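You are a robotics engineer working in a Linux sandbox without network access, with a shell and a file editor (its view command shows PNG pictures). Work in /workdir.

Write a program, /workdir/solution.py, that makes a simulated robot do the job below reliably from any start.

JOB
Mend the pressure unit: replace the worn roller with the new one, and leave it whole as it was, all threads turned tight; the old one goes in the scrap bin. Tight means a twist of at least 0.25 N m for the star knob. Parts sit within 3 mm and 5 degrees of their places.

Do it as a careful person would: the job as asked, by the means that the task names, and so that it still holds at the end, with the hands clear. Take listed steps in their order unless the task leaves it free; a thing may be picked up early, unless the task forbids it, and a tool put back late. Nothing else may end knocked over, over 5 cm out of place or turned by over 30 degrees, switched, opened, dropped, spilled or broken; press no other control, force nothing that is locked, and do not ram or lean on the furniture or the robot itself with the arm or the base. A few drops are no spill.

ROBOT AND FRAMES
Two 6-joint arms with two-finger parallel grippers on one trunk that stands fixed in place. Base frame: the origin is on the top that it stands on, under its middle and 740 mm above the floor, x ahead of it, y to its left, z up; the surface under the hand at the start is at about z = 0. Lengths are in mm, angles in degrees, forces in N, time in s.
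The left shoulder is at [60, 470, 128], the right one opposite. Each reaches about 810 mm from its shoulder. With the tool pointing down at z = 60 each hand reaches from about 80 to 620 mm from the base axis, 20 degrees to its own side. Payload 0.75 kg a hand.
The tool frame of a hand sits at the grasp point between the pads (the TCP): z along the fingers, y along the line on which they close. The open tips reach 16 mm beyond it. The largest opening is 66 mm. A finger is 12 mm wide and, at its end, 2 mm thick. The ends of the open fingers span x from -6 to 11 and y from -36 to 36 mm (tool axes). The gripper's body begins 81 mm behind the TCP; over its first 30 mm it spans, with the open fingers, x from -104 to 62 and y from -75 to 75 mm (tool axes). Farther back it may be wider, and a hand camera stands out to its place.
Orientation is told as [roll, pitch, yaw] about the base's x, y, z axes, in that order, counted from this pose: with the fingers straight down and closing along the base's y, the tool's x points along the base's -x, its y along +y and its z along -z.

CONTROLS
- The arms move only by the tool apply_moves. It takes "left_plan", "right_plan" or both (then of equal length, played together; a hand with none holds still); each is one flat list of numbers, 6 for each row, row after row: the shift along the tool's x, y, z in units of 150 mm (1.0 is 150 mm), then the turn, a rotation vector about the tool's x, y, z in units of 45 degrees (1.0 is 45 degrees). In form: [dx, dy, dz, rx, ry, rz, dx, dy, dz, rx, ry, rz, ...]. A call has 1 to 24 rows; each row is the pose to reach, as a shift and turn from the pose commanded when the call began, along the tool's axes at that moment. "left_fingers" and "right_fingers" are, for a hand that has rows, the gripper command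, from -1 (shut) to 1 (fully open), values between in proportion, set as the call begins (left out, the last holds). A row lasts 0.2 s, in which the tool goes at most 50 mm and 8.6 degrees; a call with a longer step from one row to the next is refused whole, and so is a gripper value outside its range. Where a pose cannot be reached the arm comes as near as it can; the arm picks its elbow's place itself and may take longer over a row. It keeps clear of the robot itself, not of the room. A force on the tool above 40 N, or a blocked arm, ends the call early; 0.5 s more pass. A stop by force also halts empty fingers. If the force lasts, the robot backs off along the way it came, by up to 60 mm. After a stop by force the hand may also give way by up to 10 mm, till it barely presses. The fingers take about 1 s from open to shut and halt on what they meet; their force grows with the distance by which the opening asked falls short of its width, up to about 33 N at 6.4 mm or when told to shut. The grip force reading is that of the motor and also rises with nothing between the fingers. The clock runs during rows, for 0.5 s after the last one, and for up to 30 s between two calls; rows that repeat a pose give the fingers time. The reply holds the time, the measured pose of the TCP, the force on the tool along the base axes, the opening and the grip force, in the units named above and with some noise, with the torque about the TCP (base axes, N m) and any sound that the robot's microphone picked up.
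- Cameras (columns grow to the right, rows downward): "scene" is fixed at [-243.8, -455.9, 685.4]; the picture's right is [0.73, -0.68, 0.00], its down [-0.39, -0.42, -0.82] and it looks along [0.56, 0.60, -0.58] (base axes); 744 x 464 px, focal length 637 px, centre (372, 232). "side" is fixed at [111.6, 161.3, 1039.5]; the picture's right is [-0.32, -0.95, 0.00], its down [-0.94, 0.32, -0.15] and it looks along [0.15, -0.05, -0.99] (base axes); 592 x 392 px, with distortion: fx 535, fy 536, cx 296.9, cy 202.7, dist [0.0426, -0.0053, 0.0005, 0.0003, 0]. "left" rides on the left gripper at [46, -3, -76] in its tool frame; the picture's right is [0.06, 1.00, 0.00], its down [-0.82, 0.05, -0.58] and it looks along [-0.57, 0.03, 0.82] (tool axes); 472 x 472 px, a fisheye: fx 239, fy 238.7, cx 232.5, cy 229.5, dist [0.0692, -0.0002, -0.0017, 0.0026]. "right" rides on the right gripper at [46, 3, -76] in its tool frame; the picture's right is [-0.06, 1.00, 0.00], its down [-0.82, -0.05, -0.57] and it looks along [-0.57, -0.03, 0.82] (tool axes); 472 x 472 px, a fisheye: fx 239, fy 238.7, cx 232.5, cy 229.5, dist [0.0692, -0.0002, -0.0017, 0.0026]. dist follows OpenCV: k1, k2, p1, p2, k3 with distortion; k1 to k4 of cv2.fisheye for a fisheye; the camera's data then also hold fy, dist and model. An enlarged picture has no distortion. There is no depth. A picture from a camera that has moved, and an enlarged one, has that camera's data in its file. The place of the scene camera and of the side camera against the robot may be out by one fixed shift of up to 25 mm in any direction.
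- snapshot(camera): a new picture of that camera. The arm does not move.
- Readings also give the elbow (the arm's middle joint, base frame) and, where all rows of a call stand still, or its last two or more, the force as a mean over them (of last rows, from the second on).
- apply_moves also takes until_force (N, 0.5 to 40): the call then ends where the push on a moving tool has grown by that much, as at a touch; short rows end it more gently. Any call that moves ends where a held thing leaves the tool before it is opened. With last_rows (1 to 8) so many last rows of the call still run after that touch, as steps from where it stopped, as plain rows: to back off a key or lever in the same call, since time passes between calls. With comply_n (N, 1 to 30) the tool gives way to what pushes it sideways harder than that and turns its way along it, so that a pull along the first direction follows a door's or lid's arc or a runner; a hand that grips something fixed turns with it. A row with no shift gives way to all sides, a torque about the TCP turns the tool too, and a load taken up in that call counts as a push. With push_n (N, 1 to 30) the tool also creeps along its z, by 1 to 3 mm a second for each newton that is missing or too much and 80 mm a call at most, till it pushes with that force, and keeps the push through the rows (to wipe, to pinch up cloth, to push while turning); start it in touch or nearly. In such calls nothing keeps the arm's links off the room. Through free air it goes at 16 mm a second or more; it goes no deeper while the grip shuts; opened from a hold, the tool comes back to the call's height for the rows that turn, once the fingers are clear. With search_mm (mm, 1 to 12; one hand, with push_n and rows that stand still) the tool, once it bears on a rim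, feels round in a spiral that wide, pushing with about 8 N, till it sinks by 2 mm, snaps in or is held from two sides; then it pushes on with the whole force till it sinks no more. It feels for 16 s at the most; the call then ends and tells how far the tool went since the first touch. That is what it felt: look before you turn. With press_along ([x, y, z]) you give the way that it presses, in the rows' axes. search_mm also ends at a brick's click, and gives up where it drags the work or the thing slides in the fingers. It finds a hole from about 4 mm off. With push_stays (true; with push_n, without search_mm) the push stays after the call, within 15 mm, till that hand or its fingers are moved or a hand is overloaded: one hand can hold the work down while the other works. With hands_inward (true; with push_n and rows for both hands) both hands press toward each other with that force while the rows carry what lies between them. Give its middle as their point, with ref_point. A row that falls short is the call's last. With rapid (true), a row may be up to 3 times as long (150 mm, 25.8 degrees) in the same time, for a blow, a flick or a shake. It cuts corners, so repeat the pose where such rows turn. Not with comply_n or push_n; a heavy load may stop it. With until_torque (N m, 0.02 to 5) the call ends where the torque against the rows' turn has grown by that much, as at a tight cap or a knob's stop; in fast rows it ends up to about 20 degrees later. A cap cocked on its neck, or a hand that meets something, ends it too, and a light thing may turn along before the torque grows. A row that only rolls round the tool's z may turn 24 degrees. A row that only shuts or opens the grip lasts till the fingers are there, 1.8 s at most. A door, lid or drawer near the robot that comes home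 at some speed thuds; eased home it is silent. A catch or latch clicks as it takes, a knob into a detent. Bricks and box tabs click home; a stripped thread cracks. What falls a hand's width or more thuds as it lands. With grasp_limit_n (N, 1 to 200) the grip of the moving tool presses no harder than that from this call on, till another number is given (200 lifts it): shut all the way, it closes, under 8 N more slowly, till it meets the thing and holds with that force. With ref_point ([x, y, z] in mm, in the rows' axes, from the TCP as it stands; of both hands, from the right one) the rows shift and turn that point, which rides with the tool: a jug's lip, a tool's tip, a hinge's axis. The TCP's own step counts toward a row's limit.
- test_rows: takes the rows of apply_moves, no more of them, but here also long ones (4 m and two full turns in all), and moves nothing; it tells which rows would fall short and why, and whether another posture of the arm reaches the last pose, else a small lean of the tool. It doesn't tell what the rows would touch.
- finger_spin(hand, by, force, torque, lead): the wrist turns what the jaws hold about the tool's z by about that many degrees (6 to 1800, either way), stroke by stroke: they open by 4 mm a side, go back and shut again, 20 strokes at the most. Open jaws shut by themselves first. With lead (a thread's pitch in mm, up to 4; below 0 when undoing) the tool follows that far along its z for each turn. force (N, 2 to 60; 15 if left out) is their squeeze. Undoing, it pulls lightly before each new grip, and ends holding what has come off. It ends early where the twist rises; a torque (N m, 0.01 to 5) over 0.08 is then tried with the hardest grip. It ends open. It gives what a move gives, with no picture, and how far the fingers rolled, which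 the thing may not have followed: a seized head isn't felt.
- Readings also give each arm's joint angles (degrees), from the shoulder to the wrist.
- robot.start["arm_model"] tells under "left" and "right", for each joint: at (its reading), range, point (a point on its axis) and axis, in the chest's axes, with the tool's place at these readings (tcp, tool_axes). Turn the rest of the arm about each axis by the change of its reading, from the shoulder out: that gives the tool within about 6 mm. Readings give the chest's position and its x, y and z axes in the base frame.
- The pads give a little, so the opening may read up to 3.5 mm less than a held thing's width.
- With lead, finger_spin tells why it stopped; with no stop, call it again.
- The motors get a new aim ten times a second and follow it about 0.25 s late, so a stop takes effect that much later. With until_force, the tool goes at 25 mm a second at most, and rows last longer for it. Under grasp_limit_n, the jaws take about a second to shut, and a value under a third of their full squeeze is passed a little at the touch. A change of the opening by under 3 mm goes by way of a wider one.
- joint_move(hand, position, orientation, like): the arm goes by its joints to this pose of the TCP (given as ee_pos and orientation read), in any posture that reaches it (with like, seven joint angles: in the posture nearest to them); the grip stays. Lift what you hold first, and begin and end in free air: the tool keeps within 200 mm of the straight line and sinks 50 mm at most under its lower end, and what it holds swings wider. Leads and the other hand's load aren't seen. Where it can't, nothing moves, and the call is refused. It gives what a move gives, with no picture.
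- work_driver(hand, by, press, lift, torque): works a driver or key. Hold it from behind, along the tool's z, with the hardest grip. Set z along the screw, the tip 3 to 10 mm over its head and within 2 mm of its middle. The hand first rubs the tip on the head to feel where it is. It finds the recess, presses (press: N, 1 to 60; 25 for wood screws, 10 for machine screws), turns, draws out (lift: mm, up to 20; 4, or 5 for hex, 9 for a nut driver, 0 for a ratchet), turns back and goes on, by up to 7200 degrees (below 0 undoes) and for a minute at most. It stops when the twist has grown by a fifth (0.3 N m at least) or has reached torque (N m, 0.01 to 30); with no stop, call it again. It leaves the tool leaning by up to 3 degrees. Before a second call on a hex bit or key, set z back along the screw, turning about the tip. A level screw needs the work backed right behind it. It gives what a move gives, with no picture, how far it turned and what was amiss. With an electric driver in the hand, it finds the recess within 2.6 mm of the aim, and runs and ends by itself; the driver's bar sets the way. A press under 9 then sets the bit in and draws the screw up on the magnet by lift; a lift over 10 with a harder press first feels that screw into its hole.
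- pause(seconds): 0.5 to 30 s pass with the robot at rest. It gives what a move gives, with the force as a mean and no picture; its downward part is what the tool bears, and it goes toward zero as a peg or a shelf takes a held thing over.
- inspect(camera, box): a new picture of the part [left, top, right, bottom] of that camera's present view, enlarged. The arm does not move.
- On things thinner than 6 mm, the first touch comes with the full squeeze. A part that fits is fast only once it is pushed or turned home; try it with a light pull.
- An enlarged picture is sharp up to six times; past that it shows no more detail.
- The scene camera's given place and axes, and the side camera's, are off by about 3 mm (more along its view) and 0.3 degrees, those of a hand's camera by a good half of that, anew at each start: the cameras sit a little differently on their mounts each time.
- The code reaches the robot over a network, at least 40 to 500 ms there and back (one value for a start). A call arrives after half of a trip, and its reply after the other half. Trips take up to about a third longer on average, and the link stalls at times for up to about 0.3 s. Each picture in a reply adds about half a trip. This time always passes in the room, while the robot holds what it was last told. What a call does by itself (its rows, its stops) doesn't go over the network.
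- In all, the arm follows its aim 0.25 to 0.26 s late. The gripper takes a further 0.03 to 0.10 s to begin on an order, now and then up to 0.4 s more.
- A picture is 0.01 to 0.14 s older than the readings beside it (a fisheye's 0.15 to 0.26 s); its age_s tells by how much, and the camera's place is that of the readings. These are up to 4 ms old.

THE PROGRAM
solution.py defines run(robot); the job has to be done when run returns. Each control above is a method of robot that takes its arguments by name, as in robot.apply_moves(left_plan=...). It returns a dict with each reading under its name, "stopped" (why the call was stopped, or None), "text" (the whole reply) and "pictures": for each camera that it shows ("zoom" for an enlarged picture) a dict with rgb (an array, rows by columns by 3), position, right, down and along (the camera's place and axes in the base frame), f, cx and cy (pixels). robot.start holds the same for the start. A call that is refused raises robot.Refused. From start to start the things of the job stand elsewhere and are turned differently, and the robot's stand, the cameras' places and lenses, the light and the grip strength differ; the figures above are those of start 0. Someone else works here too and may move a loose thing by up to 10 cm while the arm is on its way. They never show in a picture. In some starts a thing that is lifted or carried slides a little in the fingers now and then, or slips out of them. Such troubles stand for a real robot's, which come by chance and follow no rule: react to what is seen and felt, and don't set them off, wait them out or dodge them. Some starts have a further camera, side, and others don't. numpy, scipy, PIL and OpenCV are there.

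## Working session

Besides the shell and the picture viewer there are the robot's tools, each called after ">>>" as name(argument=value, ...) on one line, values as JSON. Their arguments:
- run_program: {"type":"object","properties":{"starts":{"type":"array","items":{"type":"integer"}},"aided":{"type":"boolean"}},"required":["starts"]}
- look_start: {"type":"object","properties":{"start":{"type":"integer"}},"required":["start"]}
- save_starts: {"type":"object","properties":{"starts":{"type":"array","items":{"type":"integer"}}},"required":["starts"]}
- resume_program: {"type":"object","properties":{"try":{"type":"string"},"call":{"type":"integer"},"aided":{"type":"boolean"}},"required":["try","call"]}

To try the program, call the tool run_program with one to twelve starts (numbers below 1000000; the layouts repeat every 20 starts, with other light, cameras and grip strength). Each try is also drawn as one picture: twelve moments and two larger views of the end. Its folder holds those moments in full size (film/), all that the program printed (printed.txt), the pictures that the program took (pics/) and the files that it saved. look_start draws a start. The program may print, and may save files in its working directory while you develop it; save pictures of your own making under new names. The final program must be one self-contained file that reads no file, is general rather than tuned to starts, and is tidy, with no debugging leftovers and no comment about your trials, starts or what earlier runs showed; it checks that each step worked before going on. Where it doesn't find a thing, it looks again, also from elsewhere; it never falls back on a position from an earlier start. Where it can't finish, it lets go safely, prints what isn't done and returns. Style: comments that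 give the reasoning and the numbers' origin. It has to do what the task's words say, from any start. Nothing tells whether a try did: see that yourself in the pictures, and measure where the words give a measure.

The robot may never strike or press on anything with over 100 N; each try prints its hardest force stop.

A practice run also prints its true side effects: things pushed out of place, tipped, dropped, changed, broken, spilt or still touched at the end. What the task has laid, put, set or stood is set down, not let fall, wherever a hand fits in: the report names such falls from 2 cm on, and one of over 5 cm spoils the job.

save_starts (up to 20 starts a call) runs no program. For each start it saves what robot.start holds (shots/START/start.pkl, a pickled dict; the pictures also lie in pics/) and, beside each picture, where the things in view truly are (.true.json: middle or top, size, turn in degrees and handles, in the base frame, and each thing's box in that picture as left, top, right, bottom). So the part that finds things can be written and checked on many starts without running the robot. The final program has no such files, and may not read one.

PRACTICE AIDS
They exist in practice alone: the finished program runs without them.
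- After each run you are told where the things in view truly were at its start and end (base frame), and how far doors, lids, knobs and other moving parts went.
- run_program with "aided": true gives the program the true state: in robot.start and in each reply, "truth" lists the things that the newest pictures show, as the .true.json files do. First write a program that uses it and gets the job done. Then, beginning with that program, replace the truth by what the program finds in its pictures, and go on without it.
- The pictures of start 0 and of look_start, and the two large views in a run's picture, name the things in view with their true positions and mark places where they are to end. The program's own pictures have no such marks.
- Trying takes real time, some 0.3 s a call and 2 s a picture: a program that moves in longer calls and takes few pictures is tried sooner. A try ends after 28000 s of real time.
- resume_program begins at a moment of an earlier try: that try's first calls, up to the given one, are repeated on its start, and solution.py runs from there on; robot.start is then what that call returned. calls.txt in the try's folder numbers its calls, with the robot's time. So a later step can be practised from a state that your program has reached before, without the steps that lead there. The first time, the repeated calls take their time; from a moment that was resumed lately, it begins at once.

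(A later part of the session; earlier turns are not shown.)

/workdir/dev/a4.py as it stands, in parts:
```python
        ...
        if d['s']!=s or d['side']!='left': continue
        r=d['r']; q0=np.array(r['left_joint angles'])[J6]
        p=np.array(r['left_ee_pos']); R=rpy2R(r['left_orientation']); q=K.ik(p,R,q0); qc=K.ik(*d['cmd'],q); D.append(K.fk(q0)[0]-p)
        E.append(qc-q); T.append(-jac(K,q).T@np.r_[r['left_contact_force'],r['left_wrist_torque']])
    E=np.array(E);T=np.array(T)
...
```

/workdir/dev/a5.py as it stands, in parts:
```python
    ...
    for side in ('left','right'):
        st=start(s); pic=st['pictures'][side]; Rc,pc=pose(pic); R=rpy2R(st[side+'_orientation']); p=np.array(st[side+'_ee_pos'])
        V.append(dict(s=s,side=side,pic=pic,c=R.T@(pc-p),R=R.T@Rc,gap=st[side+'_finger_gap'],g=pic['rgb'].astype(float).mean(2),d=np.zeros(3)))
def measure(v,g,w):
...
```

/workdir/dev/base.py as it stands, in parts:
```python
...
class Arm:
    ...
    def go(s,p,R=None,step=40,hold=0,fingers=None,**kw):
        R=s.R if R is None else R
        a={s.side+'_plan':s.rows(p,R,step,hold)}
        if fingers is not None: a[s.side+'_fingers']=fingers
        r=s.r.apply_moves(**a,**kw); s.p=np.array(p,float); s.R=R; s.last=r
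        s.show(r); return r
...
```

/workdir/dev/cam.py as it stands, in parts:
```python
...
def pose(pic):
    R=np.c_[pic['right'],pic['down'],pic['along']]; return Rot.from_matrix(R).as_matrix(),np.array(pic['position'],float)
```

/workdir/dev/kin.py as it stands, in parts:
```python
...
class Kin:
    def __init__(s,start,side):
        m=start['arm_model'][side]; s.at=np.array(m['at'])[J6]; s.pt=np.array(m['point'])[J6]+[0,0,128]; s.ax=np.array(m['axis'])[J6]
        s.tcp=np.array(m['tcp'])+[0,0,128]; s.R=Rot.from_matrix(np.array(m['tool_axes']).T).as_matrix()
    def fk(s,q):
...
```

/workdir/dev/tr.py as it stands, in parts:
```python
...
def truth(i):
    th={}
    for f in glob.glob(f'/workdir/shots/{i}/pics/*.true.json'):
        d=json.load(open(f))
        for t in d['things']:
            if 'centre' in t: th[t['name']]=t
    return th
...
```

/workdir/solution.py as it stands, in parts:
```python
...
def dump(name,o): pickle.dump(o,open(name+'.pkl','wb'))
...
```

```bash
mkdir -p /workdir/src; cd /workdir/src; cat > 10_geom.py <<'E'
import itertools

import cv2
import numpy as np
from scipy import ndimage
from scipy.optimize import least_squares
from scipy.spatial.transform import Rotation

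# Sizes of the parts (mm), measured on enlarged pictures of them.
BASE_HALF = np.array([100.0, 48.0])
BOLTS = np.array([[x, y, 27.0] for x in (-87, 87) for y in (-35, 35)])
BOLT_D = 11.0
PIN_X, PIN_TOP, PIN_FLAT_D = 45.0, 83.0, 9.0
STUD_TOP = 92.0
ROLLER_R, ROLLER_H, ROLLER_SEAT = 28.0, 45.0, 28.0
PLATE_HALF, PLATE_H, PLATE_SEAT = np.array([64.0, 15.0]), 10.0, 74.0
KNOB_H, KNOB_SEAT = 25.0, 84.0

TIP_Z = 16.0        # the fingertips reach this far beyond the TCP
PAD_X = 3.0         # the middle of the pads lies this far along the tool's x
OPEN_GAP = 66.0
DOWN = np.diag([-1.0, 1.0, -1.0])   # the tool's axes at orientation [0, 0, 0]
UP = np.array([0.0, 0.0, 1.0])


class Stuck(Exception):
    """A step has failed for good; the text says which."""


# ---------------------------------------------------------------- poses (4 x 4)

def turn(vector):
    """Rotation matrix of a rotation vector in degrees."""
    return cv2.Rodrigues(np.radians(np.asarray(vector, float)))[0]


def turn_of(matrix):
    return Rotation.from_matrix(matrix[:3, :3]).as_rotvec(degrees=True)


def pose(position=(0, 0, 0), axes=np.eye(3)):
    T = np.eye(4)
    T[:3, :3], T[:3, 3] = axes, position
    return T


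def upright(xy, z, yaw=0.0):
    return pose([xy[0], xy[1], z], turn([0, 0, yaw]))


def yaw_of(T):
    return np.degrees(np.arctan2(T[1, 0], T[0, 0]))


def lean_of(T):
    return np.degrees(np.arccos(np.clip(T[2, 2], -1, 1)))


def wrap(angle, period=360.0):
    return (angle + period / 2) % period - period / 2


def carry(T, points):
    return np.asarray(points, float) @ T[:3, :3].T + T[:3, 3]


def nudged(T, step):
    """T shifted by step[:3] and turned about its own origin by step[3:], in the outer axes."""
    return pose(T[:3, 3] + step[:3], turn(step[3:]) @ T[:3, :3])


def step_to(A, B):
    """The step for which nudged(A, step) is B."""
    return np.r_[B[:3, 3] - A[:3, 3], turn_of(B[:3, :3] @ A[:3, :3].T)]


def raised(T, height):
    return pose(T[:3, 3] + UP * height, T[:3, :3])


def unit_vector(v):
    return v / np.maximum(np.linalg.norm(v, axis=-1, keepdims=True), 1e-9)


inv, norm = np.linalg.inv, np.linalg.norm


E
cat > 20_view.py <<'E'
# ---------------------------------------------------------------- pictures

class View:
    """A hand camera's picture with the camera's true pose."""

    def __init__(self, picture, tool, mount, gap):
        self.picture, self.tool, self.mount, self.gap = picture, tool, mount, gap
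        self.rgb = picture["rgb"].astype(np.float32)
        self.grey = self.rgb.mean(2)
        self.clear = self._clear_of_fingers()

    @property
    def camera(self):
        return self.tool @ self.mount

    def pixels(self, points):
        """Where points of the room appear (cv2.fisheye's model)."""
        pic, P = self.picture, carry(inv(self.camera), points)
        off_axis = np.maximum(np.hypot(P[..., 0], P[..., 1]), 1e-9)
        angle = np.arctan2(off_axis, P[..., 2])
        scale = angle * np.polyval(np.r_[pic["dist"][3::-1], 1], angle ** 2) / off_axis
        return np.stack([pic["f"] * P[..., 0] * scale + pic["cx"],
                         pic["fy"] * P[..., 1] * scale + pic["cy"]], -1)

    def _clear_of_fingers(self):
        """1 where the picture shows the room: not the fingers, not the lens's black corners."""
        pic = self.picture
        clear = np.zeros(self.grey.shape, np.uint8)
        cv2.circle(clear, (round(pic["cx"]), round(pic["cy"])), round(1.13 * pic["f"]), 1, -1)
        along = np.linspace(0, 1, 12)[:, None, None]
        tip = np.array([[-2, 0, 16], [9, 0, 16], [9, 3, 16], [-2, 3, 16]])
        root = np.array([[-17, 0, -75], [27, 0, -75], [27, 40, -75], [-17, 40, -75]])
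        slide = np.array([[x, y, z] for x in (-17, 22) for y in (20, 45, 70) for z in (-42, -75)])
        for side in (-1, 1):
            for body in ((tip + along * (root - tip)).reshape(-1, 3), slide):
                body = (body + [0, self.gap / 2, 0]) * [1, side, 1]
                hull = cv2.convexHull(self.pixels(carry(self.tool, body)).astype(np.float32))
                cv2.fillConvexPoly(clear, hull.round().astype(np.int32), 0)
        return cv2.erode(clear, np.ones((5, 5), np.uint8), borderValue=0).astype(np.float32)

    @staticmethod
    def sample(image, pixels):
        """The image's values at a 2-D array of pixel positions, 0 outside it."""
        return cv2.remap(image, np.clip(pixels, -9, 9999).astype(np.float32), None, cv2.INTER_LINEAR)

    def flat(self, grid):
        """Colours at a grid of room points, and which of them are in view."""
        pixels = self.pixels(grid)
        return self.sample(self.rgb, pixels), self.sample(self.clear, pixels) > 0.99

    def edges(self, image, points, outward, reach):
        """Look across each model edge for the steepest fall of image, within reach px.

        Gives the pixels found, the edges' normals in the picture and the steepness (0: hidden).
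        outward holds, for each point, the edge's direction; the inside lies to its left as seen.
        """
        at = self.pixels(points)
        tangent = unit_vector(self.pixels(points + 0.1 * outward) - at)
        normal = np.c_[-tangent[:, 1], tangent[:, 0]]
        offsets = np.arange(-reach - 2, reach + 2.01, 0.25)
        line = at[:, None] + normal[:, None] * offsets[None, :, None]
        fall = -4 * ndimage.gaussian_filter1d(self.sample(image, line), 3, axis=1, order=1)
        return line[:, 8:-8], normal, fall[:, 8:-8]


def grid_at(centre, half, z, cell):
    """Points of a level square: rows run along x, columns along y."""
    half = np.broadcast_to(half, 2)
    x, y = (np.arange(-h, h + cell / 2, cell) + c for h, c in zip(half, centre))
    return np.stack(np.broadcast_arrays(x[:, None], y[None, :], float(z)), -1)


def blobs(mask, least):
    labels, count = ndimage.label(mask)
    sizes = np.bincount(labels.ravel(), minlength=count + 1)
    return [labels == i for i in np.argsort(-sizes) if i and sizes[i] >= least]


def blueness(rgb):
    return (rgb[..., 2] - rgb[..., 0]) / (rgb[..., 2] + rgb[..., 0] + 20)


def fit_mount(picture, tool, gap):
    """The camera's true place on the hand, from the outline of the open fingers in its picture."""
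    axes = np.c_[picture["right"], picture["down"], picture["along"]]
    given = inv(tool) @ pose(picture["position"], Rotation.from_matrix(axes).as_matrix())
    outline = [((7.4, 0, 16), (-0.6, 0, 16), 8), ((-1.9, 0, 14), (-8.5, 0, -25), 14),
               ((15.9, 16, -20), (8.7, 3, 14), 14)]
    points, ways = [], []
    for side in (-1, 1):
        for a, b, count in outline:
            a, b = ((np.array(end) + [0, gap / 2, 0]) * [1, side, 1] for end in (a, b))
            points += list(np.linspace(a, b, count))
            ways += [side * unit_vector(b - a)] * count
    points, ways = np.array(points), np.array(ways)
    view = View(picture, pose(), given, gap)
    darkness = -np.sqrt(view.grey)
    spread = np.array([3, 3, 3, 0.2, 0.2, 0.2])
    step = np.zeros(6)
    for reach in (16, 12, 8, 5, 3):
        line, normal, fall = view.edges(darkness if reach > 3 else -view.grey, points, ways, reach)
        found = line[np.arange(len(line)), fall.argmax(1)]

        def misses(step):
            view.mount = nudged(given, step)
            return np.r_[((view.pixels(points) - found) * normal).sum(1), 0.4 * step / spread]

        step = least_squares(misses, step, loss="cauchy", f_scale=reach / 5, x_scale=spread).x
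        miss = np.abs(misses(step))
    return view.mount, np.mean(miss < 1) > 0.7


def find_spot(view, centre, diameter, dark, reach):
    """Pixel of the middle of a dark (or bright) round spot within reach mm of centre, or None."""
    cell = 0.4
    grid = grid_at(centre, reach + diameter, centre[2], cell)
    rgb, seen = view.flat(grid)
    level = np.log(rgb[..., 0] + 15) * (-1 if dark else 1)
    size = round(1.5 * diameter / cell) | 1
    rise = cv2.morphologyEx(level, cv2.MORPH_TOPHAT, np.ones((size, size), np.uint8))
    area = np.pi * (diameter / 2 / cell) ** 2
    best = None
    for blob in blobs((rise > 0.4) & seen, 0.4 * area):
        away = ndimage.distance_transform_edt(~blob) * cell
        ring, core = (away > 0.8) & (away < 2.0), ndimage.binary_erosion(blob, iterations=4)
        if not core.any() or not seen[away < 2].all():
            continue
        inside, outside = np.median(rgb[core, 0]), np.median(rgb[ring, 0])
        share = (rgb[..., 0] - outside) / (inside - outside + 1e-6)
        weight = np.clip((share - 0.3) / 0.4, 0, 1) * (away < 1.2)
        if not 0.7 < weight.sum() / area < 1.6 or np.mean(share[ring] > 0.5) > 0.03:
            continue
        axes = np.linalg.eigvalsh(np.cov(grid[..., :2].reshape(-1, 2).T, aweights=weight.ravel()))
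        middle = np.average(grid.reshape(-1, 3), 0, weight.ravel())
        solid = weight.sum() * cell ** 2 / (4 * np.pi * np.sqrt(axes.prod()))
        off = norm(middle - centre)
        if axes[1] < 2 * axes[0] and solid > 0.93 and off < reach and (best is None or off < best[0]):
            best = off, middle
    return None if best is None else view.pixels(best[1])


def guess_units(view):
    """Rough poses of the assembled unit: two blue halves of the plate, the dark knob between."""
    cell = 2.0
    grid = grid_at(view.camera[:2, 3], 330, KNOB_SEAT, cell)
    rgb, seen = view.flat(grid)
    halves = blobs((blueness(rgb) > 0.2) & seen, 400 / cell ** 2)[:6]
    guesses = []
    for a, b in itertools.combinations_with_replacement(halves, 2):
        middle, sides, angle = cv2.minAreaRect(grid[a | b][:, :2].astype(np.float32))
        if 110 < max(sides) < 150 and 22 < min(sides) < 45:
            yaw = angle + 90 * (sides[0] < sides[1])
            rims = [[[s * PIN_X + x, y, ROLLER_SEAT + ROLLER_H] for x in (-6, 0, 6) for y in (-22, 22)]
                    for s in (1, -1)]
            ahead, behind = view.flat(carry(upright(middle, 0, yaw), rims))[0].mean((1, 2))
            guesses.append(upright(middle, 0, yaw if ahead < behind else yaw + 180))
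    return guesses


E
cat > 30_arm.py <<'E'
# ---------------------------------------------------------------- arms

JOINTS = [0, 1, 3, 4, 5, 6]     # of the seven angles told, the third is a dummy


class Arm:
    """One arm, moved in true coordinates."""

    def __init__(self, robot, side):
        self.robot, self.side = robot, side
        model = robot.start["arm_model"][side]
        chest = np.array(robot.start["chest position"], float)
        self.zero = np.array(model["at"])[JOINTS]
        self.limits = np.array(model["range"])[JOINTS]
        self.pivots = np.array(model["point"])[JOINTS] + chest
        self.axes = unit_vector(np.array(model["axis"])[JOINTS])
        self.rest = pose(model["tcp"] + chest, Rotation.from_matrix(np.array(model["tool_axes"]).T).as_matrix())
        self.shoulder = self.pivots[1]
        self.error = np.zeros(9)
        self.lead = np.array([[-0.22, -1.55, -0.6, -0.25, -0.3, -0.3], [0.22, 0.6, 0.35, 0.25, 0.3, 0.3]])
        self.q = self.zero
        self.take(robot.start)
        self.aim = self.read
        self.mount = None

    def chain(self, q):
        """The tool's pose at joint angles q, and its Jacobian (mm and degrees for a degree)."""
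        T, pivots, axes = pose(), [], []
        for pivot, axis, angle in zip(self.pivots, self.axes, q - self.zero):
            pivots.append(carry(T, pivot))
            axes.append(T[:3, :3] @ axis)
            R = turn(axis * angle)
            T = T @ pose(pivot - R @ pivot, R)
        T = T @ self.rest
        return T, np.c_[np.radians(np.cross(axes, T[:3, 3] - pivots)), axes].T

    def solve(self, T, q):
        for _ in range(40):
            now, jacobian = self.chain(q)
            miss = step_to(now, T)
            if norm(miss) < 0.005:
                break
            change = np.linalg.solve(jacobian.T @ jacobian + 1e-3 * np.eye(6), jacobian.T @ miss)
            q = q + change * min(1, 20 / np.abs(change).max())
        return q

    def true_pose(self, error):
        return pose(error[6:]) @ self.chain(self.q + error[:6])[0]

    @property
    def tool(self):
        return self.true_pose(self.error)

    def angles_for(self, T, near):
        return self.solve(pose(-self.error[6:]) @ T, near + self.error[:6]) - self.error[:6]

    def take(self, reply):
        get = lambda name: reply[f"{self.side}_{name}"]
        axes = Rotation.from_euler("xyz", get("orientation"), degrees=True).as_matrix() @ DOWN
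        self.read = pose(get("ee_pos"), axes)
        self.q = self.solve(self.read, np.array(get("joint angles"), float)[JOINTS])
        self.gap, self.force = get("finger_gap"), np.array(get("contact_force"))
        self.reply = reply
        return reply

    def reset_aim(self):
        self.aim = self.chain(self.q + self.lead.mean(0))[0]
        angles = Rotation.from_matrix(self.aim[:3, :3] @ DOWN).as_euler("xyz", degrees=True)
        self.take(self.robot.joint_move(hand=self.side, position=self.aim[:3, 3].tolist(), orientation=angles.tolist(),
                                        like=list(self.reply[self.side + "_joint angles"])))

    def send(self, aims, gap=None, **options):
        rows = []
        for aim in aims:
            row = inv(self.aim) @ aim
            rows += [*row[:3, 3] / 150, *turn_of(row) / 45]
        if gap is not None:
            options[self.side + "_fingers"] = float(np.clip(2 * gap / OPEN_GAP - 1, -1, 1))
        reply = self.take(self.robot.apply_moves(**{self.side + "_plan": [float(v) for v in rows]}, **options))
        self.aim = self.read if "now the measured" in (reply["stopped"] or "") else aims[-1]
        return reply

    def play(self, path, ways, hold, **options):
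        """Run through joint angles; ways tells for each row which way each joint runs (-1, 0, 1)."""
        middle, half = self.lead.mean(0), np.diff(self.lead, axis=0)[0] / 2
        aims = [q + middle + half * way for q, way in zip(path, ways)]
        reply = self.send([self.chain(q)[0] for q in aims + aims[-1:] * hold], **options)
        return reply, aims[-1] - self.q

    def learn(self, lag, way, gain=0.3):
        for j in np.flatnonzero(way):
            side = int(way[j] > 0)
            self.lead[side, j] += gain * np.clip(lag[j] - self.lead[side, j], -0.8, 0.8)

    def move(self, goal, pace=30.0, hold=1, free=True, **options):
        start = self.tool
        step = step_to(start, goal)
        count = int(np.ceil(max(norm(step[:3]) / pace, norm(step[3:]) / 6.0, 1)))
        shares = list(np.arange(1, count) / count) + [1 - 0.3 / count, 1]
        path, ways, q, way, last = [], [], self.q, np.zeros(6), self.q
        for share in shares:
            q = self.angles_for(nudged(start, step * share), q)
            moved = np.abs(q - last) > 0.08
            way, last = np.where(moved, np.sign(q - last), way), np.where(moved, q, last)
            path.append(q)
            ways.append(way)
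        for i in range(0, len(path), 20):
            reply, lag = self.play(path[i:i + 20], ways[i:i + 20], hold, **options)
            if reply["stopped"]:
                return reply
        if free:
            self.learn(lag, way)
        return reply

    def settle(self, goal, point=pose(), within=(0.7, 0.7, 1.5, 0.7, 0.7, 0.7), tries=12):
        within = np.array(within)
        scatter = np.array([0.08, 0.12, 0.18, 0.18, 0.2, 0.15])
        for n in range(tries):
            now = self.tool @ point
            miss = step_to(now, goal) / within
            if max(norm(miss[:2]), *np.abs(miss[2:])) < 1:
                return True
            jacobian = np.array([step_to(now, self.true_pose(self.error + 0.01 * np.eye(9)[j]) @ point)
                                 for j in range(6)]).T * 100 / within[:, None]
            best = None
            for used in itertools.product((0, 1), repeat=6):
                if any(used):
                    change = np.linalg.lstsq(jacobian * used, miss, rcond=None)[0] * used
                    cost = norm(jacobian @ change - miss) ** 2 + 0.3 * norm(jacobian * used * scatter) ** 2
                    if best is None or cost < best[0]:
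                        best = cost, change
            way = np.sign(best[1])
            reply, lag = self.play([self.q + best[1]], [way], 1)
            self.learn(lag, way)
        return False

    def fingers(self, gap, **options):
        return self.send([self.aim] * 5, gap, **options)

    def look(self):
        picture = self.robot.snapshot(camera=self.side)["pictures"][self.side]
        return View(picture, self.tool, self.mount, self.gap)


class Survey:
    """Kalman filter over the unit's place and both arms' reading errors."""

    def __init__(self, arms):
        self.arms = arms
        self.place = np.zeros(3)
        self.cov = np.zeros((21, 21))
        for arm in arms:
            part = self.part(arm)
            self.cov[part, part] = self.spread(arm, 5.0, 3.0) + np.diag([0.1] * 6 + [1.5] * 3) ** 2
        self.seen_from = {}

    def part(self, arm):
        first = 3 + 9 * self.arms.index(arm)
        return slice(first, first + 9)

    @staticmethod
    def spread(arm, mm, degrees):
        jacobian = arm.chain(arm.q)[1] / np.repeat([mm, degrees], 3)[:, None]
        cov = np.zeros((9, 9))
        cov[:6, :6] = inv(jacobian.T @ jacobian + np.eye(6) / (2 * degrees) ** 2)
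        return cov

    @property
    def unit(self):
        return upright(self.place[:2], 0, self.place[2])

    def find_unit(self, arm, view):
        for guess in guess_units(view):
            self.place = np.r_[guess[:2, 3], yaw_of(guess)]
            self.cov[:3], self.cov[:, :3] = 0, 0
            self.cov[:3, :3] = np.diag([100.0, 100.0, 30.0]) ** 2
            if self.update(arm, view, pins=True, reach=14, least=4):
                return True
        return False

    def update(self, arm, view, pins=False, reach=7, least=2):
        marks = [(bolt, BOLT_D, True) for bolt in BOLTS]
        if pins:
            marks += [(np.array([x, 0, PIN_TOP]), PIN_FLAT_D, False) for x in (-PIN_X, PIN_X)]
        found = [(mark, find_spot(view, carry(self.unit, mark), size, dark, reach)) for mark, size, dark in marks]
        found = [pair for pair in found if pair[1] is not None]
        part = self.part(arm)
        cov = self.cov.copy()
        travel = norm(arm.q - self.seen_from.get(arm.side, arm.q))
        cov[part, part] += self.spread(arm, 0.3, 0.05) * min(1 + travel / 5, 10)
        before = np.r_[self.place, self.arms[0].error, self.arms[1].error]
        root = np.linalg.cholesky(cov + 1e-9 * np.eye(21))
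        while len(found) >= least:
            points, pixels = (np.array(column) for column in zip(*found))

            def misses(z):
                state = before + root @ z
                view.tool = arm.true_pose(state[part])
                return np.r_[(view.pixels(carry(upright(state[:2], 0, state[2]), points)) - pixels).ravel() / 0.3, z]

            fit = least_squares(misses, np.zeros(21), method="lm")
            off = norm(fit.fun[:-21].reshape(-1, 2), axis=1)
            self.last = len(found), off.max(), norm(fit.x)
            if off.max() < 4 and norm(fit.x) < 8:
                state = before + root @ fit.x
                self.cov = root @ inv(fit.jac.T @ fit.jac) @ root.T
                self.place = state[:3]
                for each in self.arms:
                    each.error = state[self.part(each)]
                self.seen_from[arm.side], view.tool = arm.q, arm.tool
                return True
            found.pop(int(off.argmax()))
        view.tool = arm.tool
        return False


E
cat 10_geom.py 20_view.py 30_arm.py > ../dev/core.py; cd ../dev; cat > t1.py <<'E'
from core import *; import tr, pickle, time
np.set_printoptions(precision=1,suppress=True,linewidth=200,floatmode='fixed',sign=' ')
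class Rb: pass
ims=[]
for s in range(20):
    rb=Rb(); rb.start=tr.start(s); arms=[Arm(rb,k) for k in ('left','right')]; S=Survey(arms); txt=''; t=time.time()
    ok=False
    for a in arms:
        pic=rb.start['pictures'][a.side]; a.mount,good=fit_mount(pic,a.read,a.gap); v=View(pic,a.tool,a.mount,a.gap)
        S.last=None
        r=S.update(a,v,True,30,4) if ok else S.find_unit(a,v); ok|=r
        txt+=f' {a.side[0]} {a.mount[:3,3]} {good} {r} {np.array(S.last)} {step_to(a.read,a.tool)}'
        if s<4: ims.append((v.rgb**.7*5*(0.6+0.4*v.clear[...,None])+(1-v.clear[...,None])*[40,0,0]).clip(0,255).astype(np.uint8))
    print(s,txt,S.place-[*tr.truth(s)['pressure unit base']['centre'][:2],0],round(time.time()-t,1))
    if s in (0,):
        for side,p,R,r,z in pickle.load(open(f'../runs/003_start{s}/out.pkl','rb')):
            a=arms[side=='right']; a.take(r); b=a.tool; v=View(z['pictures'][side],a.tool,a.mount,a.gap); S.last=None
            print('    ',side,S.update(a,v,True),np.array(S.last),step_to(b,a.tool))
cv2.imwrite('../view/a.png',cv2.resize(np.vstack([np.hstack(ims[:4]),np.hstack(ims[4:])])[...,::-1],None,fx=.7,fy=.7))
E
python3 t1.py
```

```text
0  l [ 43.8  -3.3 -74.1] True True [ 5.0  0.4  2.0] [ 0.7  0.0 -0.7  3.4 -3.8 -0.5] r [ 48.7   2.7 -77.9] True True [ 4.0  0.3  1.1] [-1.1  0.2  1.6  0.1  1.0  1.6] [ -2.7   1.8 -89.8] 0.5
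     left True [ 6.0  0.5  1.3] [ 4.8  0.5 -1.3  0.1  0.1 -0.9]
     left True [ 6.0  0.6  1.0] [ 0.1  0.2 -0.3 -0.1  0.0  0.1]
     left True [ 6.0  0.8  1.4] [ 0.3  0.6 -0.3  0.0  0.0  0.1]
     left True [ 6.0  1.1  1.2] [-0.2 -0.3  0.2 -0.0 -0.1 -0.0]
     left True [ 6.0  0.7  1.0] [ 0.1 -0.3 -0.4 -0.0  0.1  0.0]
     left True [ 6.0  1.3  0.9] [-0.0  0.0  0.3  0.0 -0.0 -0.0]
     left True [ 6.0  0.7  0.7] [ 0.1 -0.3  0.2 -0.0 -0.0  0.0]
     left True [ 6.0  1.0  0.5] [ 0.0 -0.1  0.1  0.0 -0.0 -0.0]
     left True [ 4.0  0.7  1.3] [-0.8  0.5 -0.6  0.0  0.1  0.1]
     left True [ 4.0  0.5  0.8] [-0.1  0.2 -0.2 -0.0  0.0  0.1]
     left True [ 4.0  0.4  1.0] [ 0.2 -0.2  0.2 -0.1 -0.0 -0.0]
     left True [ 5.0  0.5  0.5] [-0.3  0.1 -0.0  0.0 -0.1  0.0]
     left True [ 5.0  0.7  0.8] [ 0.2  0.0  0.2 -0.1 -0.0  0.0]
     left True [ 4.0  0.7  0.6] [-0.2 -0.1  0.1 -0.0 -0.0 -0.0]
     left True [ 4.0  0.5  0.8] [-0.1 -0.2  0.2 -0.1 -0.0 -0.1]
     left True [ 3.0  1.0  0.7] [ 0.1  0.1  0.3  0.0 -0.1 -0.0]
     left True [ 4.0  0.5  1.0] [ 0.0  0.4 -0.3  0.0  0.0  0.1]
     left True [ 4.0  0.4  0.4] [ 0.1 -0.1 -0.1 -0.0 -0.0 -0.0]
     left True [ 3.0  0.4  0.9] [ 0.2  0.3 -0.0  0.0 -0.0  0.0]
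     left True [ 5.0  0.9  1.9] [-0.8  0.0 -0.2  0.1  0.3 -0.1]
     left True [ 6.0  1.1  1.5] [ 0.3 -0.4  0.0 -0.1  0.2  0.0]
     left True [ 4.0  0.7  0.7] [-0.1 -0.1 -0.3  0.0  0.1  0.0]
     left True [ 3.0  0.8  1.6] [ 0.9  0.5 -0.1  0.0  0.1  0.0]
     left True [ 3.0  0.4  0.5] [ 0.0 -0.1 -0.3  0.0  0.0 -0.0]
     left True [ 3.0  0.6  0.9] [ 0.3  0.3  0.2 -0.0  0.0  0.0]
     left True [ 3.0  0.3  0.5] [ 0.1 -0.1 -0.1  0.0 -0.0 -0.0]
     left True [ 3.0  0.3  1.1] [-0.3 -0.1 -0.2  0.0  0.0 -0.0]
     left True [ 3.0  0.5  0.7] [-0.1  0.0  0.2 -0.0  0.0  0.0]
     left True [ 3.0  0.5  0.9] [ 0.3  0.0 -0.0 -0.1  0.0  0.0]
     left True [ 3.0  0.6  0.8] [ 0.3 -0.0 -0.1  0.0  0.0 -0.0]
     left True [ 3.0  0.6  0.7] [-0.1 -0.1  0.2 -0.0  0.0 -0.0]
     left True [ 3.0  0.3  0.3] [-0.0  0.1  0.1  0.0  0.0 -0.0]
     left True [ 3.0  0.3  0.2] [ 0.0  0.1  0.0 -0.0  0.0 -0.0]
     right True [ 4.0  0.5  2.3] [ 2.1  1.0  1.1  0.3 -0.3  0.3]
     right True [ 4.0  0.2  0.9] [-0.4  0.3  0.2  0.1 -0.0 -0.2]
     right True [ 3.0  0.8  1.6] [ 2.1 -0.2 -0.0  0.0 -0.1 -0.0]
     right True [ 2.0  0.4  0.9] [-0.1 -0.3 -0.2 -0.0  0.0 -0.0]
     right True [ 2.0  0.2  0.4] [-0.2  0.1  0.0 -0.0  0.0  0.0]
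     right True [ 3.0  0.6  0.6] [-0.1  0.1  0.0  0.0  0.0 -0.1]
     right True [ 3.0  0.4  0.5] [ 0.1 -0.1 -0.0 -0.0 -0.0 -0.0]
1  l [ 47.0  -2.3 -76.9] True True [ 6.0  0.4  1.0] [ 0.5 -0.6  2.2 -1.1 -2.0 -0.1] r [ 45.7   1.5 -75.4] True False None [-0.0 -0.0 -0.0 -0.0  0.0 -0.0] [  2.0   3.5 -89.5] 0.3
2  l [ 48.6  -1.5 -77.5] True False None [-0.0  0.0 -0.0 -0.0 -0.0  0.0] r [ 49.1   2.1 -78.6] True False None [-0.0 -0.0  0.0  0.0 -0.0  0.0] [ 15.6 -12.8 -92.2] 0.3
3  l [ 46.2  -2.9 -74.0] True True [ 5.0  0.4  0.8] [ 0.3 -0.3 -0.6 -0.8 -1.6 -0.1] r [ 46.7   0.2 -74.9] True True [ 4.0  0.3  0.9] [-0.5  2.4  1.6  0.4  0.3 -0.1] [  2.8   2.7 -90.8] 0.5
4  l [ 45.8  -1.5 -74.9] True False None [-0.0  0.0  0.0  0.0  0.0 -0.0] r [ 48.0   1.4 -76.9] True True [ 5.0  0.5  0.6] [-0.5 -0.9  1.0 -0.9  0.6 -0.0] [ -4.6   3.2 -89.7] 0.3
5  l [ 45.6  -3.2 -76.0] True True [ 6.0  0.5  0.1] [-0.0 -0.0 -0.3 -0.2  0.3  0.0] r [ 44.0   1.7 -72.8] True False None [-0.0 -0.0  0.0 -0.0 -0.0 -0.0] [  0.7   0.3 -93.0] 0.4
6  l [ 48.1  -2.7 -77.4] True True [ 6.0  0.4  0.8] [ 0.4 -0.3  0.5 -0.5 -1.8 -0.1] r [ 48.0   2.2 -77.3] True True [ 5.0  0.4  1.0] [-0.4  0.5 -1.2 -2.0  0.1 -0.5] [  0.3   4.1 -91.3] 0.5
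7  l [ 46.6  -1.4 -75.5] True False None [-0.0 -0.0 -0.0 -0.0 -0.0 -0.0] r [ 44.5   0.5 -72.4] True False None [-0.0 -0.0 -0.0 -0.0  0.0  0.0] [ -9.3   3.9 -88.9] 0.3
8  l [ 47.4  -2.5 -77.8] True True [ 4.0  0.4  1.7] [-1.2  1.5  1.6  2.2  2.9  0.0] r [ 45.8   1.2 -73.5] True False None [-0.0 -0.0 -0.0 -0.0  0.0 -0.0] [ -0.1 -14.9 -85.6] 0.5
9  l [ 46.5  -2.7 -76.0] True True [ 5.0  0.5  1.6] [ 0.1  0.3 -0.4  3.3 -2.2 -0.2] r [ 43.9   2.7 -75.6] True False None [-0.0 -0.0 -0.0  0.0 -0.0 -0.0] [ -3.5  -1.0 -88.1] 0.3
10  l [ 47.5  -1.9 -75.9] True True [ 5.0  0.5  0.9] [-0.3  0.5  0.9  1.9  0.4 -0.0] r [ 49.4   2.4 -79.0] True True [ 4.0  0.2  1.3] [-2.5 -0.1  2.6  1.1  0.8  0.6] [  0.6  -3.0 -90.3] 0.4
11  l [ 45.7  -2.1 -74.6] True False None [ 0.0  0.0  0.0 -0.0 -0.0 -0.0] r [ 45.8   2.3 -75.0] True True [ 4.0  0.5  1.9] [ 1.6  2.4  4.9  3.6  0.0  0.1] [ 17.9  -4.2 -92.7] 0.4
12  l [ 46.3  -0.6 -79.5] True True [ 5.0  0.3  2.2] [ 0.0  0.3 -0.3  5.3 -1.2 -0.2] r [ 43.9   3.5 -75.3] True True [ 4.0  0.5  1.6] [ 0.4  3.0 -1.9  0.5 -2.5  1.8] [ -1.4  -8.2 -88.5] 0.5
13  l [ 47.0  -2.0 -77.2] True True [ 5.0  0.3  1.1] [-0.6  0.6  1.3  1.2  2.3  0.1] r [ 46.9   2.8 -78.7] True True [ 5.0  1.0  1.4] [ 0.2 -4.9  0.6 -0.9  0.8 -1.1] [ -4.6  -4.4 -90.0] 0.5
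14  l [ 45.7  -2.5 -77.0] True True [ 5.0  0.5  1.3] [-0.5  0.6 -0.5  2.8  1.6 -0.0] r [ 47.9   3.1 -75.0] True False None [-0.0 -0.0 -0.0  0.0 -0.0  0.0] [ -2.6  -6.1 -88.9] 0.4
15  l [ 48.6  -1.7 -77.7] True True [ 5.0  0.5  0.6] [ 0.2 -0.3  0.7 -1.2 -0.6  0.0] r [ 49.0   2.9 -76.1] True False None [ 0.0 -0.0  0.0 -0.0  0.0 -0.0] [ -2.8   4.4 -93.2] 0.4
16  l [ 43.3  -2.8 -73.8] True True [ 4.0  0.1  0.5] [ 0.1 -0.2  0.7 -1.1  0.4  0.0] r [ 48.0   2.3 -75.2] True False None [ 0.0 -0.0  0.0 -0.0  0.0  0.0] [  1.8   1.7 -91.9] 0.4
17  l [ 43.4  -2.3 -74.5] True True [ 6.0  0.4  0.4] [-0.2  0.3  0.5  0.8  0.3 -0.0] r [ 43.8   1.1 -73.3] True False None [ 0.0 -0.0  0.0 -0.0  0.0  0.0] [ -3.4  -0.2 -91.9] 0.5
18  l [ 48.0  -2.0 -77.9] True False None [-0.0  0.0 -0.0 -0.0 -0.0 -0.0] r [ 45.8   2.9 -73.9] True True [ 4.0  0.7  1.4] [-1.4 -2.8  2.4 -0.9  2.1 -0.0] [ -3.1   3.6 -90.0] 0.4
19  l [ 46.2  -3.2 -74.1] True True [ 5.0  0.6  0.8] [ 0.4 -0.2  0.6 -0.1 -2.1 -0.1] r [ 46.5   1.6 -77.8] True False None [-0.0 -0.0 -0.0 -0.0  0.0  0.0] [  1.4   4.5 -89.5] 0.3
```

View /workdir/view/a.png

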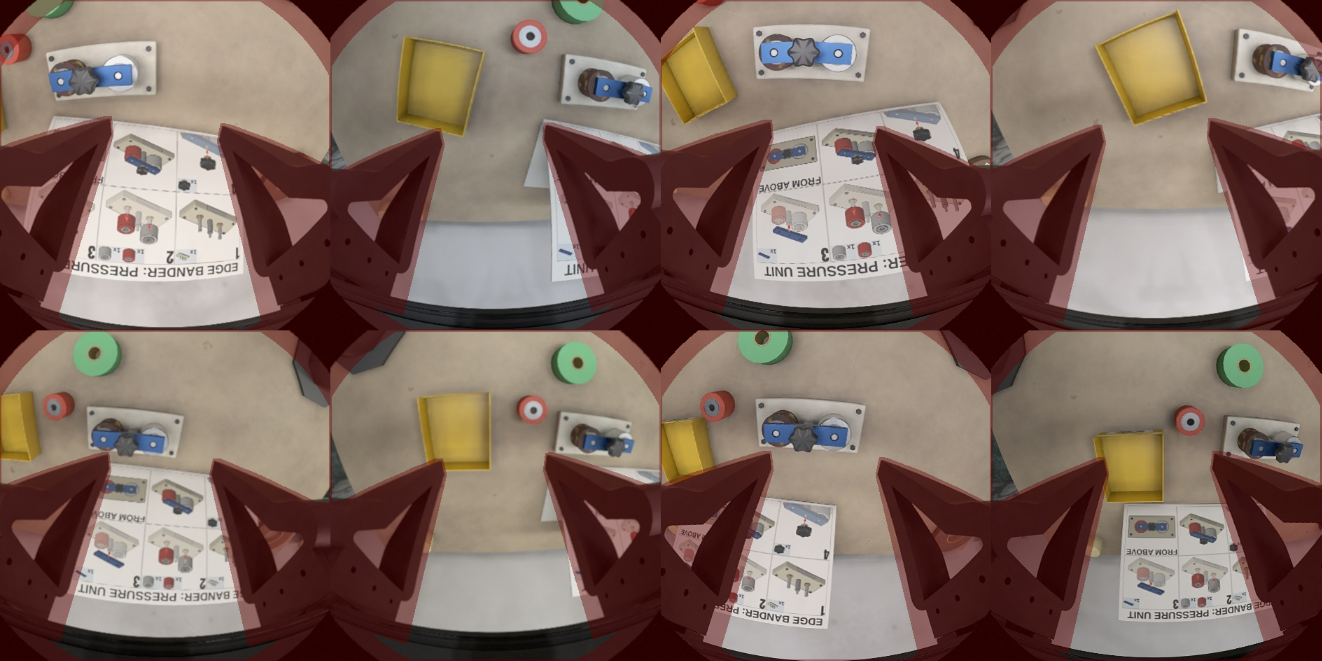

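```bash
cd /workdir; cat > dev/hooks.py <<'E'

# ======== DEV HOOKS
import pickle as _pk, time as _time
np.set_printoptions(precision=1,suppress=True,linewidth=220,floatmode='fixed')
_log=open('log.txt','w'); _views=open('views.pkl','wb'); _S={'n':0,'v':0,'survey':None,'truth':{}}
def LOG(*a): print(*a,file=_log,flush=True)
def rpy(T): return Rotation.from_matrix(T[:3,:3]@DOWN).as_euler('xyz',degrees=True)
def PS(T): return f'{T[:3,3]} lean {np.degrees(T[:2,2])} yaw {yaw_of(T):.1f}'
class Spy:
    def __init__(s,r): s.r=r; s.start=r.start; s.Refused=r.Refused
    def __getattr__(s,n):
        def f(**k):
            _S['n']+=1; _S['call']=n+' '+str({a:(len(b)//6 if a.endswith('plan') else np.round(b,2).tolist() if not isinstance(b,str) else b) for a,b in k.items() if a not in('like','hand')}).replace("'",'')
            r=getattr(s.r,n)(**k)
            for t in r.get('truth',[]):
                if 'centre' in t:
                    v=(t['centre'],t['yaw'],t['tilt'])
                    if _S['truth'].get(t['name'],v)!=v: LOG('      TRUTH',t['name'],*v)
                    _S['truth'][t['name']]=v
            return r
        return f
_take=Arm.take
def take(s,r):
    _take(s,r); k=s.side
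    extra=[l for l in r['text'].split('\n') if not l.startswith(('left_','right_','time_s','chest','left joints','right joints'))]
    LOG(f"#{_S['n']} {r['time_s']} {k[0]} {_S.get('call','').replace('apply_moves ','')} -> {s.tool[:3,3]} {rpy(s.tool)} F{s.force} Tz {r[k+'_wrist_torque'][2]} gap {s.gap} {r[k+'_grip_force']}",*extra)
    return r
Arm.take=take
_look=Arm.look
def look(s):
    v=_look(s); _S['v']+=1; v.n=_S['v']-1; LOG(f"#{_S['n']} view {v.n}")
    _pk.dump(dict(side=s.side,pic=v.picture,tool=v.tool,mount=v.mount,gap=v.gap,truth=dict(_S['truth']),call=_S['n'],unit=_S['survey'].unit),_views); _views.flush()
    return v
Arm.look=look
_si=Survey.__init__
def si(s,*a): _si(s,*a); _S['survey']=s
Survey.__init__=si
_up=Survey.update
def up(s,arm,view,*a,**k):
    b=inv(s.unit)@arm.tool; s.last=None; r=_up(s,arm,view,*a,**k); LOG('   update',r,np.array(s.last),step_to(b,inv(s.unit)@arm.tool),'unit',s.place,'in unit',(inv(s.unit)@arm.tool)[:3,3],rpy(arm.tool))
    if hasattr(view,'n'): _pk.dump(dict(fix=view.n,tool=view.tool,unit=s.unit),_views); _views.flush()
    return r
Survey.update=up
E
cat > dev/lv.py <<'E'
import pickle, cv2, numpy as np, glob
def load(run):
    f=open(glob.glob(f'/workdir/runs/{run}/views.pkl')[0],'rb'); V=[]
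    while True:
        try: d=pickle.load(f)
        except Exception: break
        if 'fix' in d: V[d['fix']].update(tool=d['tool'],unit=d['unit'])
        else: V.append(d)
    return V
def sheet(ims,cols=4,name='a',labels=None,scale=1):
    ims=[cv2.resize(np.ascontiguousarray(i.clip(0,255).astype(np.uint8)),None,fx=scale,fy=scale,interpolation=cv2.INTER_CUBIC if scale>1 else cv2.INTER_AREA) for i in ims]
    for k,i in enumerate(ims): cv2.putText(i,str(labels[k] if labels else k),(3,16),0,0.55,(255,255,0),2)
    H=max(i.shape[0] for i in ims); W=max(i.shape[1] for i in ims)
    ims=[cv2.copyMakeBorder(i,0,H-i.shape[0],0,W-i.shape[1],0) for i in ims]
    while len(ims)%cols: ims.append(ims[0]*0)
    cv2.imwrite(f'/workdir/view/{name}.png',np.vstack([np.hstack(ims[r:r+cols]) for r in range(0,len(ims),cols)])[...,::-1])
if __name__=='__main__':
    import sys
    V=load(sys.argv[1]); idx=[int(a) for a in sys.argv[2:]] or list(range(len(V)))
    sheet([V[i]['pic']['rgb'][:400,36:436] for i in idx],min(4,len(idx)),labels=idx)
E
cat > dev/e1.py <<'E'
def hand(xy,z,yaw): return upright(xy,z,yaw)@pose(axes=DOWN)
def setup(robot):
    L,R=arms=[Arm(robot,k) for k in ('left','right')]; S=Survey(arms)
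    for a in arms:
        a.mount,good=fit_mount(robot.start['pictures'][a.side],a.read,a.gap)
    g=[u for a in arms for u in guess_units(View(robot.start['pictures'][a.side],a.tool,a.mount,a.gap))][0]
    for a in arms: a.reset_aim()
    R.move(hand([280,-230],260,0))
    L.move(hand(g[:2,3]+[30,0],200,0),hold=2); assert S.find_unit(L,L.look())
    L.move(hand(S.place,160,-90),hold=2); S.update(L,L.look(),True)
    return L,R,S
E
cat > dev/e2.py <<'E'
def run(robot):
    robot=Spy(robot); L,R,S=setup(robot)
    rng=np.random.default_rng(0); N=[];E=[]
    for i in range(14):
        g=hand(S.place[:2]+rng.uniform(-25,25,2),rng.uniform(145,175),-90); L.move(g); E.append(step_to(g,L.tool)); n=_S['n']; ok=L.settle(g); N.append(_S['n']-n)
    print(N,np.std(E,0))
    g=hand(S.place,135,-90); L.move(g); L.settle(g); S.update(L,L.look(),True)
    g=hand(S.place,106,-90); L.move(g,pace=5); L.settle(g); S.update(L,L.look(),True); L.settle(hand(S.place,106,-90))
    L.fingers(0,grasp_limit_n=20); S.update(L,L.look(),True)
    for i in range(8):
        r=L.take(robot.finger_spin(hand='left',by=-360,force=25,torque=1.0,lead=-1.25)); S.update(L,L.look(),True)
        if L.gap<41: break
    L.aim=L.read; L.move(raised(L.tool,40),pace=5); S.update(L,L.look(),True)
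E
cat dev/core.py dev/hooks.py dev/e1.py dev/e2.py > solution.py
```

```text
(no output)
```

>>> run_program(starts=[0,1], aided=true)

```text
start 0: the program ran to its end; ended at 516 s after 88 calls; force stops 0; side effects: none; picture: runs/005_start0/film.png
truly, at the start (base frame, mm): steel roller middle [330.0, 195.0, 51.0], turned -90.0 degrees; new roller middle [259.0, -19.0, 23.0], turned -175.0 degrees; bridge plate middle [330.0, 150.0, 79.0], turned -90.0 degrees; star knob middle [330.0, 150.0, 96.0], turned -90.0 degrees; worn roller middle [330.0, 105.0, 51.0], turned -90.0 degrees; scrap bin top [337.0, -182.0, 4.0], turned -108.0 degrees; pressure unit base middle [330.0, 150.0, 46.0], turned -90.0 degrees; leaflet middle [543.0, 216.0, 133.0], turned -99.0 degrees; scrap bin middle [337.0, -182.0, 25.0], turned -108.0 degrees; label roll middle [180.0, 70.0, 20.0], turned -90.0 degrees
truly, at the end (base frame, mm): steel roller middle [330.0, 195.0, 51.0], turned -90.0 degrees; new roller middle [259.0, -19.0, 23.0], turned -175.0 degrees; bridge plate middle [330.0, 150.0, 79.0], turned -90.0 degrees; star knob middle [330.0, 150.0, 103.0], turned -19.0 degrees; worn roller middle [330.0, 105.0, 51.0], turned -90.0 degrees; scrap bin top [337.0, -182.0, 4.0], turned -108.0 degrees; pressure unit base middle [330.0, 150.0, 46.0], turned -90.0 degrees; label roll middle [180.0, 70.0, 20.0], turned -90.0 degrees; leaflet middle [543.0, 216.0, 133.0], turned -99.0 degrees; scrap bin middle [337.0, -182.0, 25.0], turned -108.0 degrees
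[5, 5, 4, 1, 1, 4, 2, 1, 1, 2, 1, 4, 3, 3] [1.0 1.1 2.0 0.3 0.2 0.1]

start 1: the program ran to its end; ended at 443 s after 87 calls; force stops 1, the hardest at 40 N; side effects: pu bridge is still touched; pu knob is still touched; picture: runs/005_start1/film.png
truly, at the start (base frame, mm): steel roller middle [280.0, 145.0, 51.0], turned -90.0 degrees; new roller middle [147.0, -86.0, 23.0], turned 19.0 degrees; bridge plate middle [280.0, 100.0, 79.0], turned -90.0 degrees; star knob middle [280.0, 100.0, 96.0], turned -90.0 degrees; worn roller middle [280.0, 55.0, 51.0], turned -90.0 degrees; scrap bin top [311.0, -146.0, 4.0], turned -71.0 degrees; scrap bin middle [311.0, -146.0, 25.0], turned -71.0 degrees; leaflet middle [494.0, 206.0, 133.0], turned -74.0 degrees; pressure unit base middle [280.0, 100.0, 46.0], turned -90.0 degrees; label roll middle [130.0, 20.0, 20.0], turned -90.0 degrees
truly, at the end (base frame, mm): steel roller middle [280.0, 145.0, 51.0], turned -90.0 degrees; new roller middle [147.0, -86.0, 23.0], turned 19.0 degrees; bridge plate middle [279.0, 100.0, 82.0], turned -90.0 degrees; star knob middle [280.0, 100.0, 100.0], turned -166.0 degrees; worn roller middle [280.0, 55.0, 51.0], turned -113.0 degrees; scrap bin top [311.0, -146.0, 4.0], turned -71.0 degrees; pressure unit base middle [280.0, 100.0, 46.0], turned -90.0 degrees; label roll middle [130.0, 20.0, 20.0], turned -90.0 degrees; leaflet middle [494.0, 206.0, 133.0], turned -74.0 degrees; scrap bin middle [311.0, -146.0, 25.0], turned -71.0 degrees; glue slug middle [630.0, -380.0, 25.0], turned -90.0 degrees
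[8, 1, 3, 0, 3, 3, 2, 1, 1, 0, 2, 0, 8, 3] [1.0 1.0 2.3 0.3 0.2 0.2]
```

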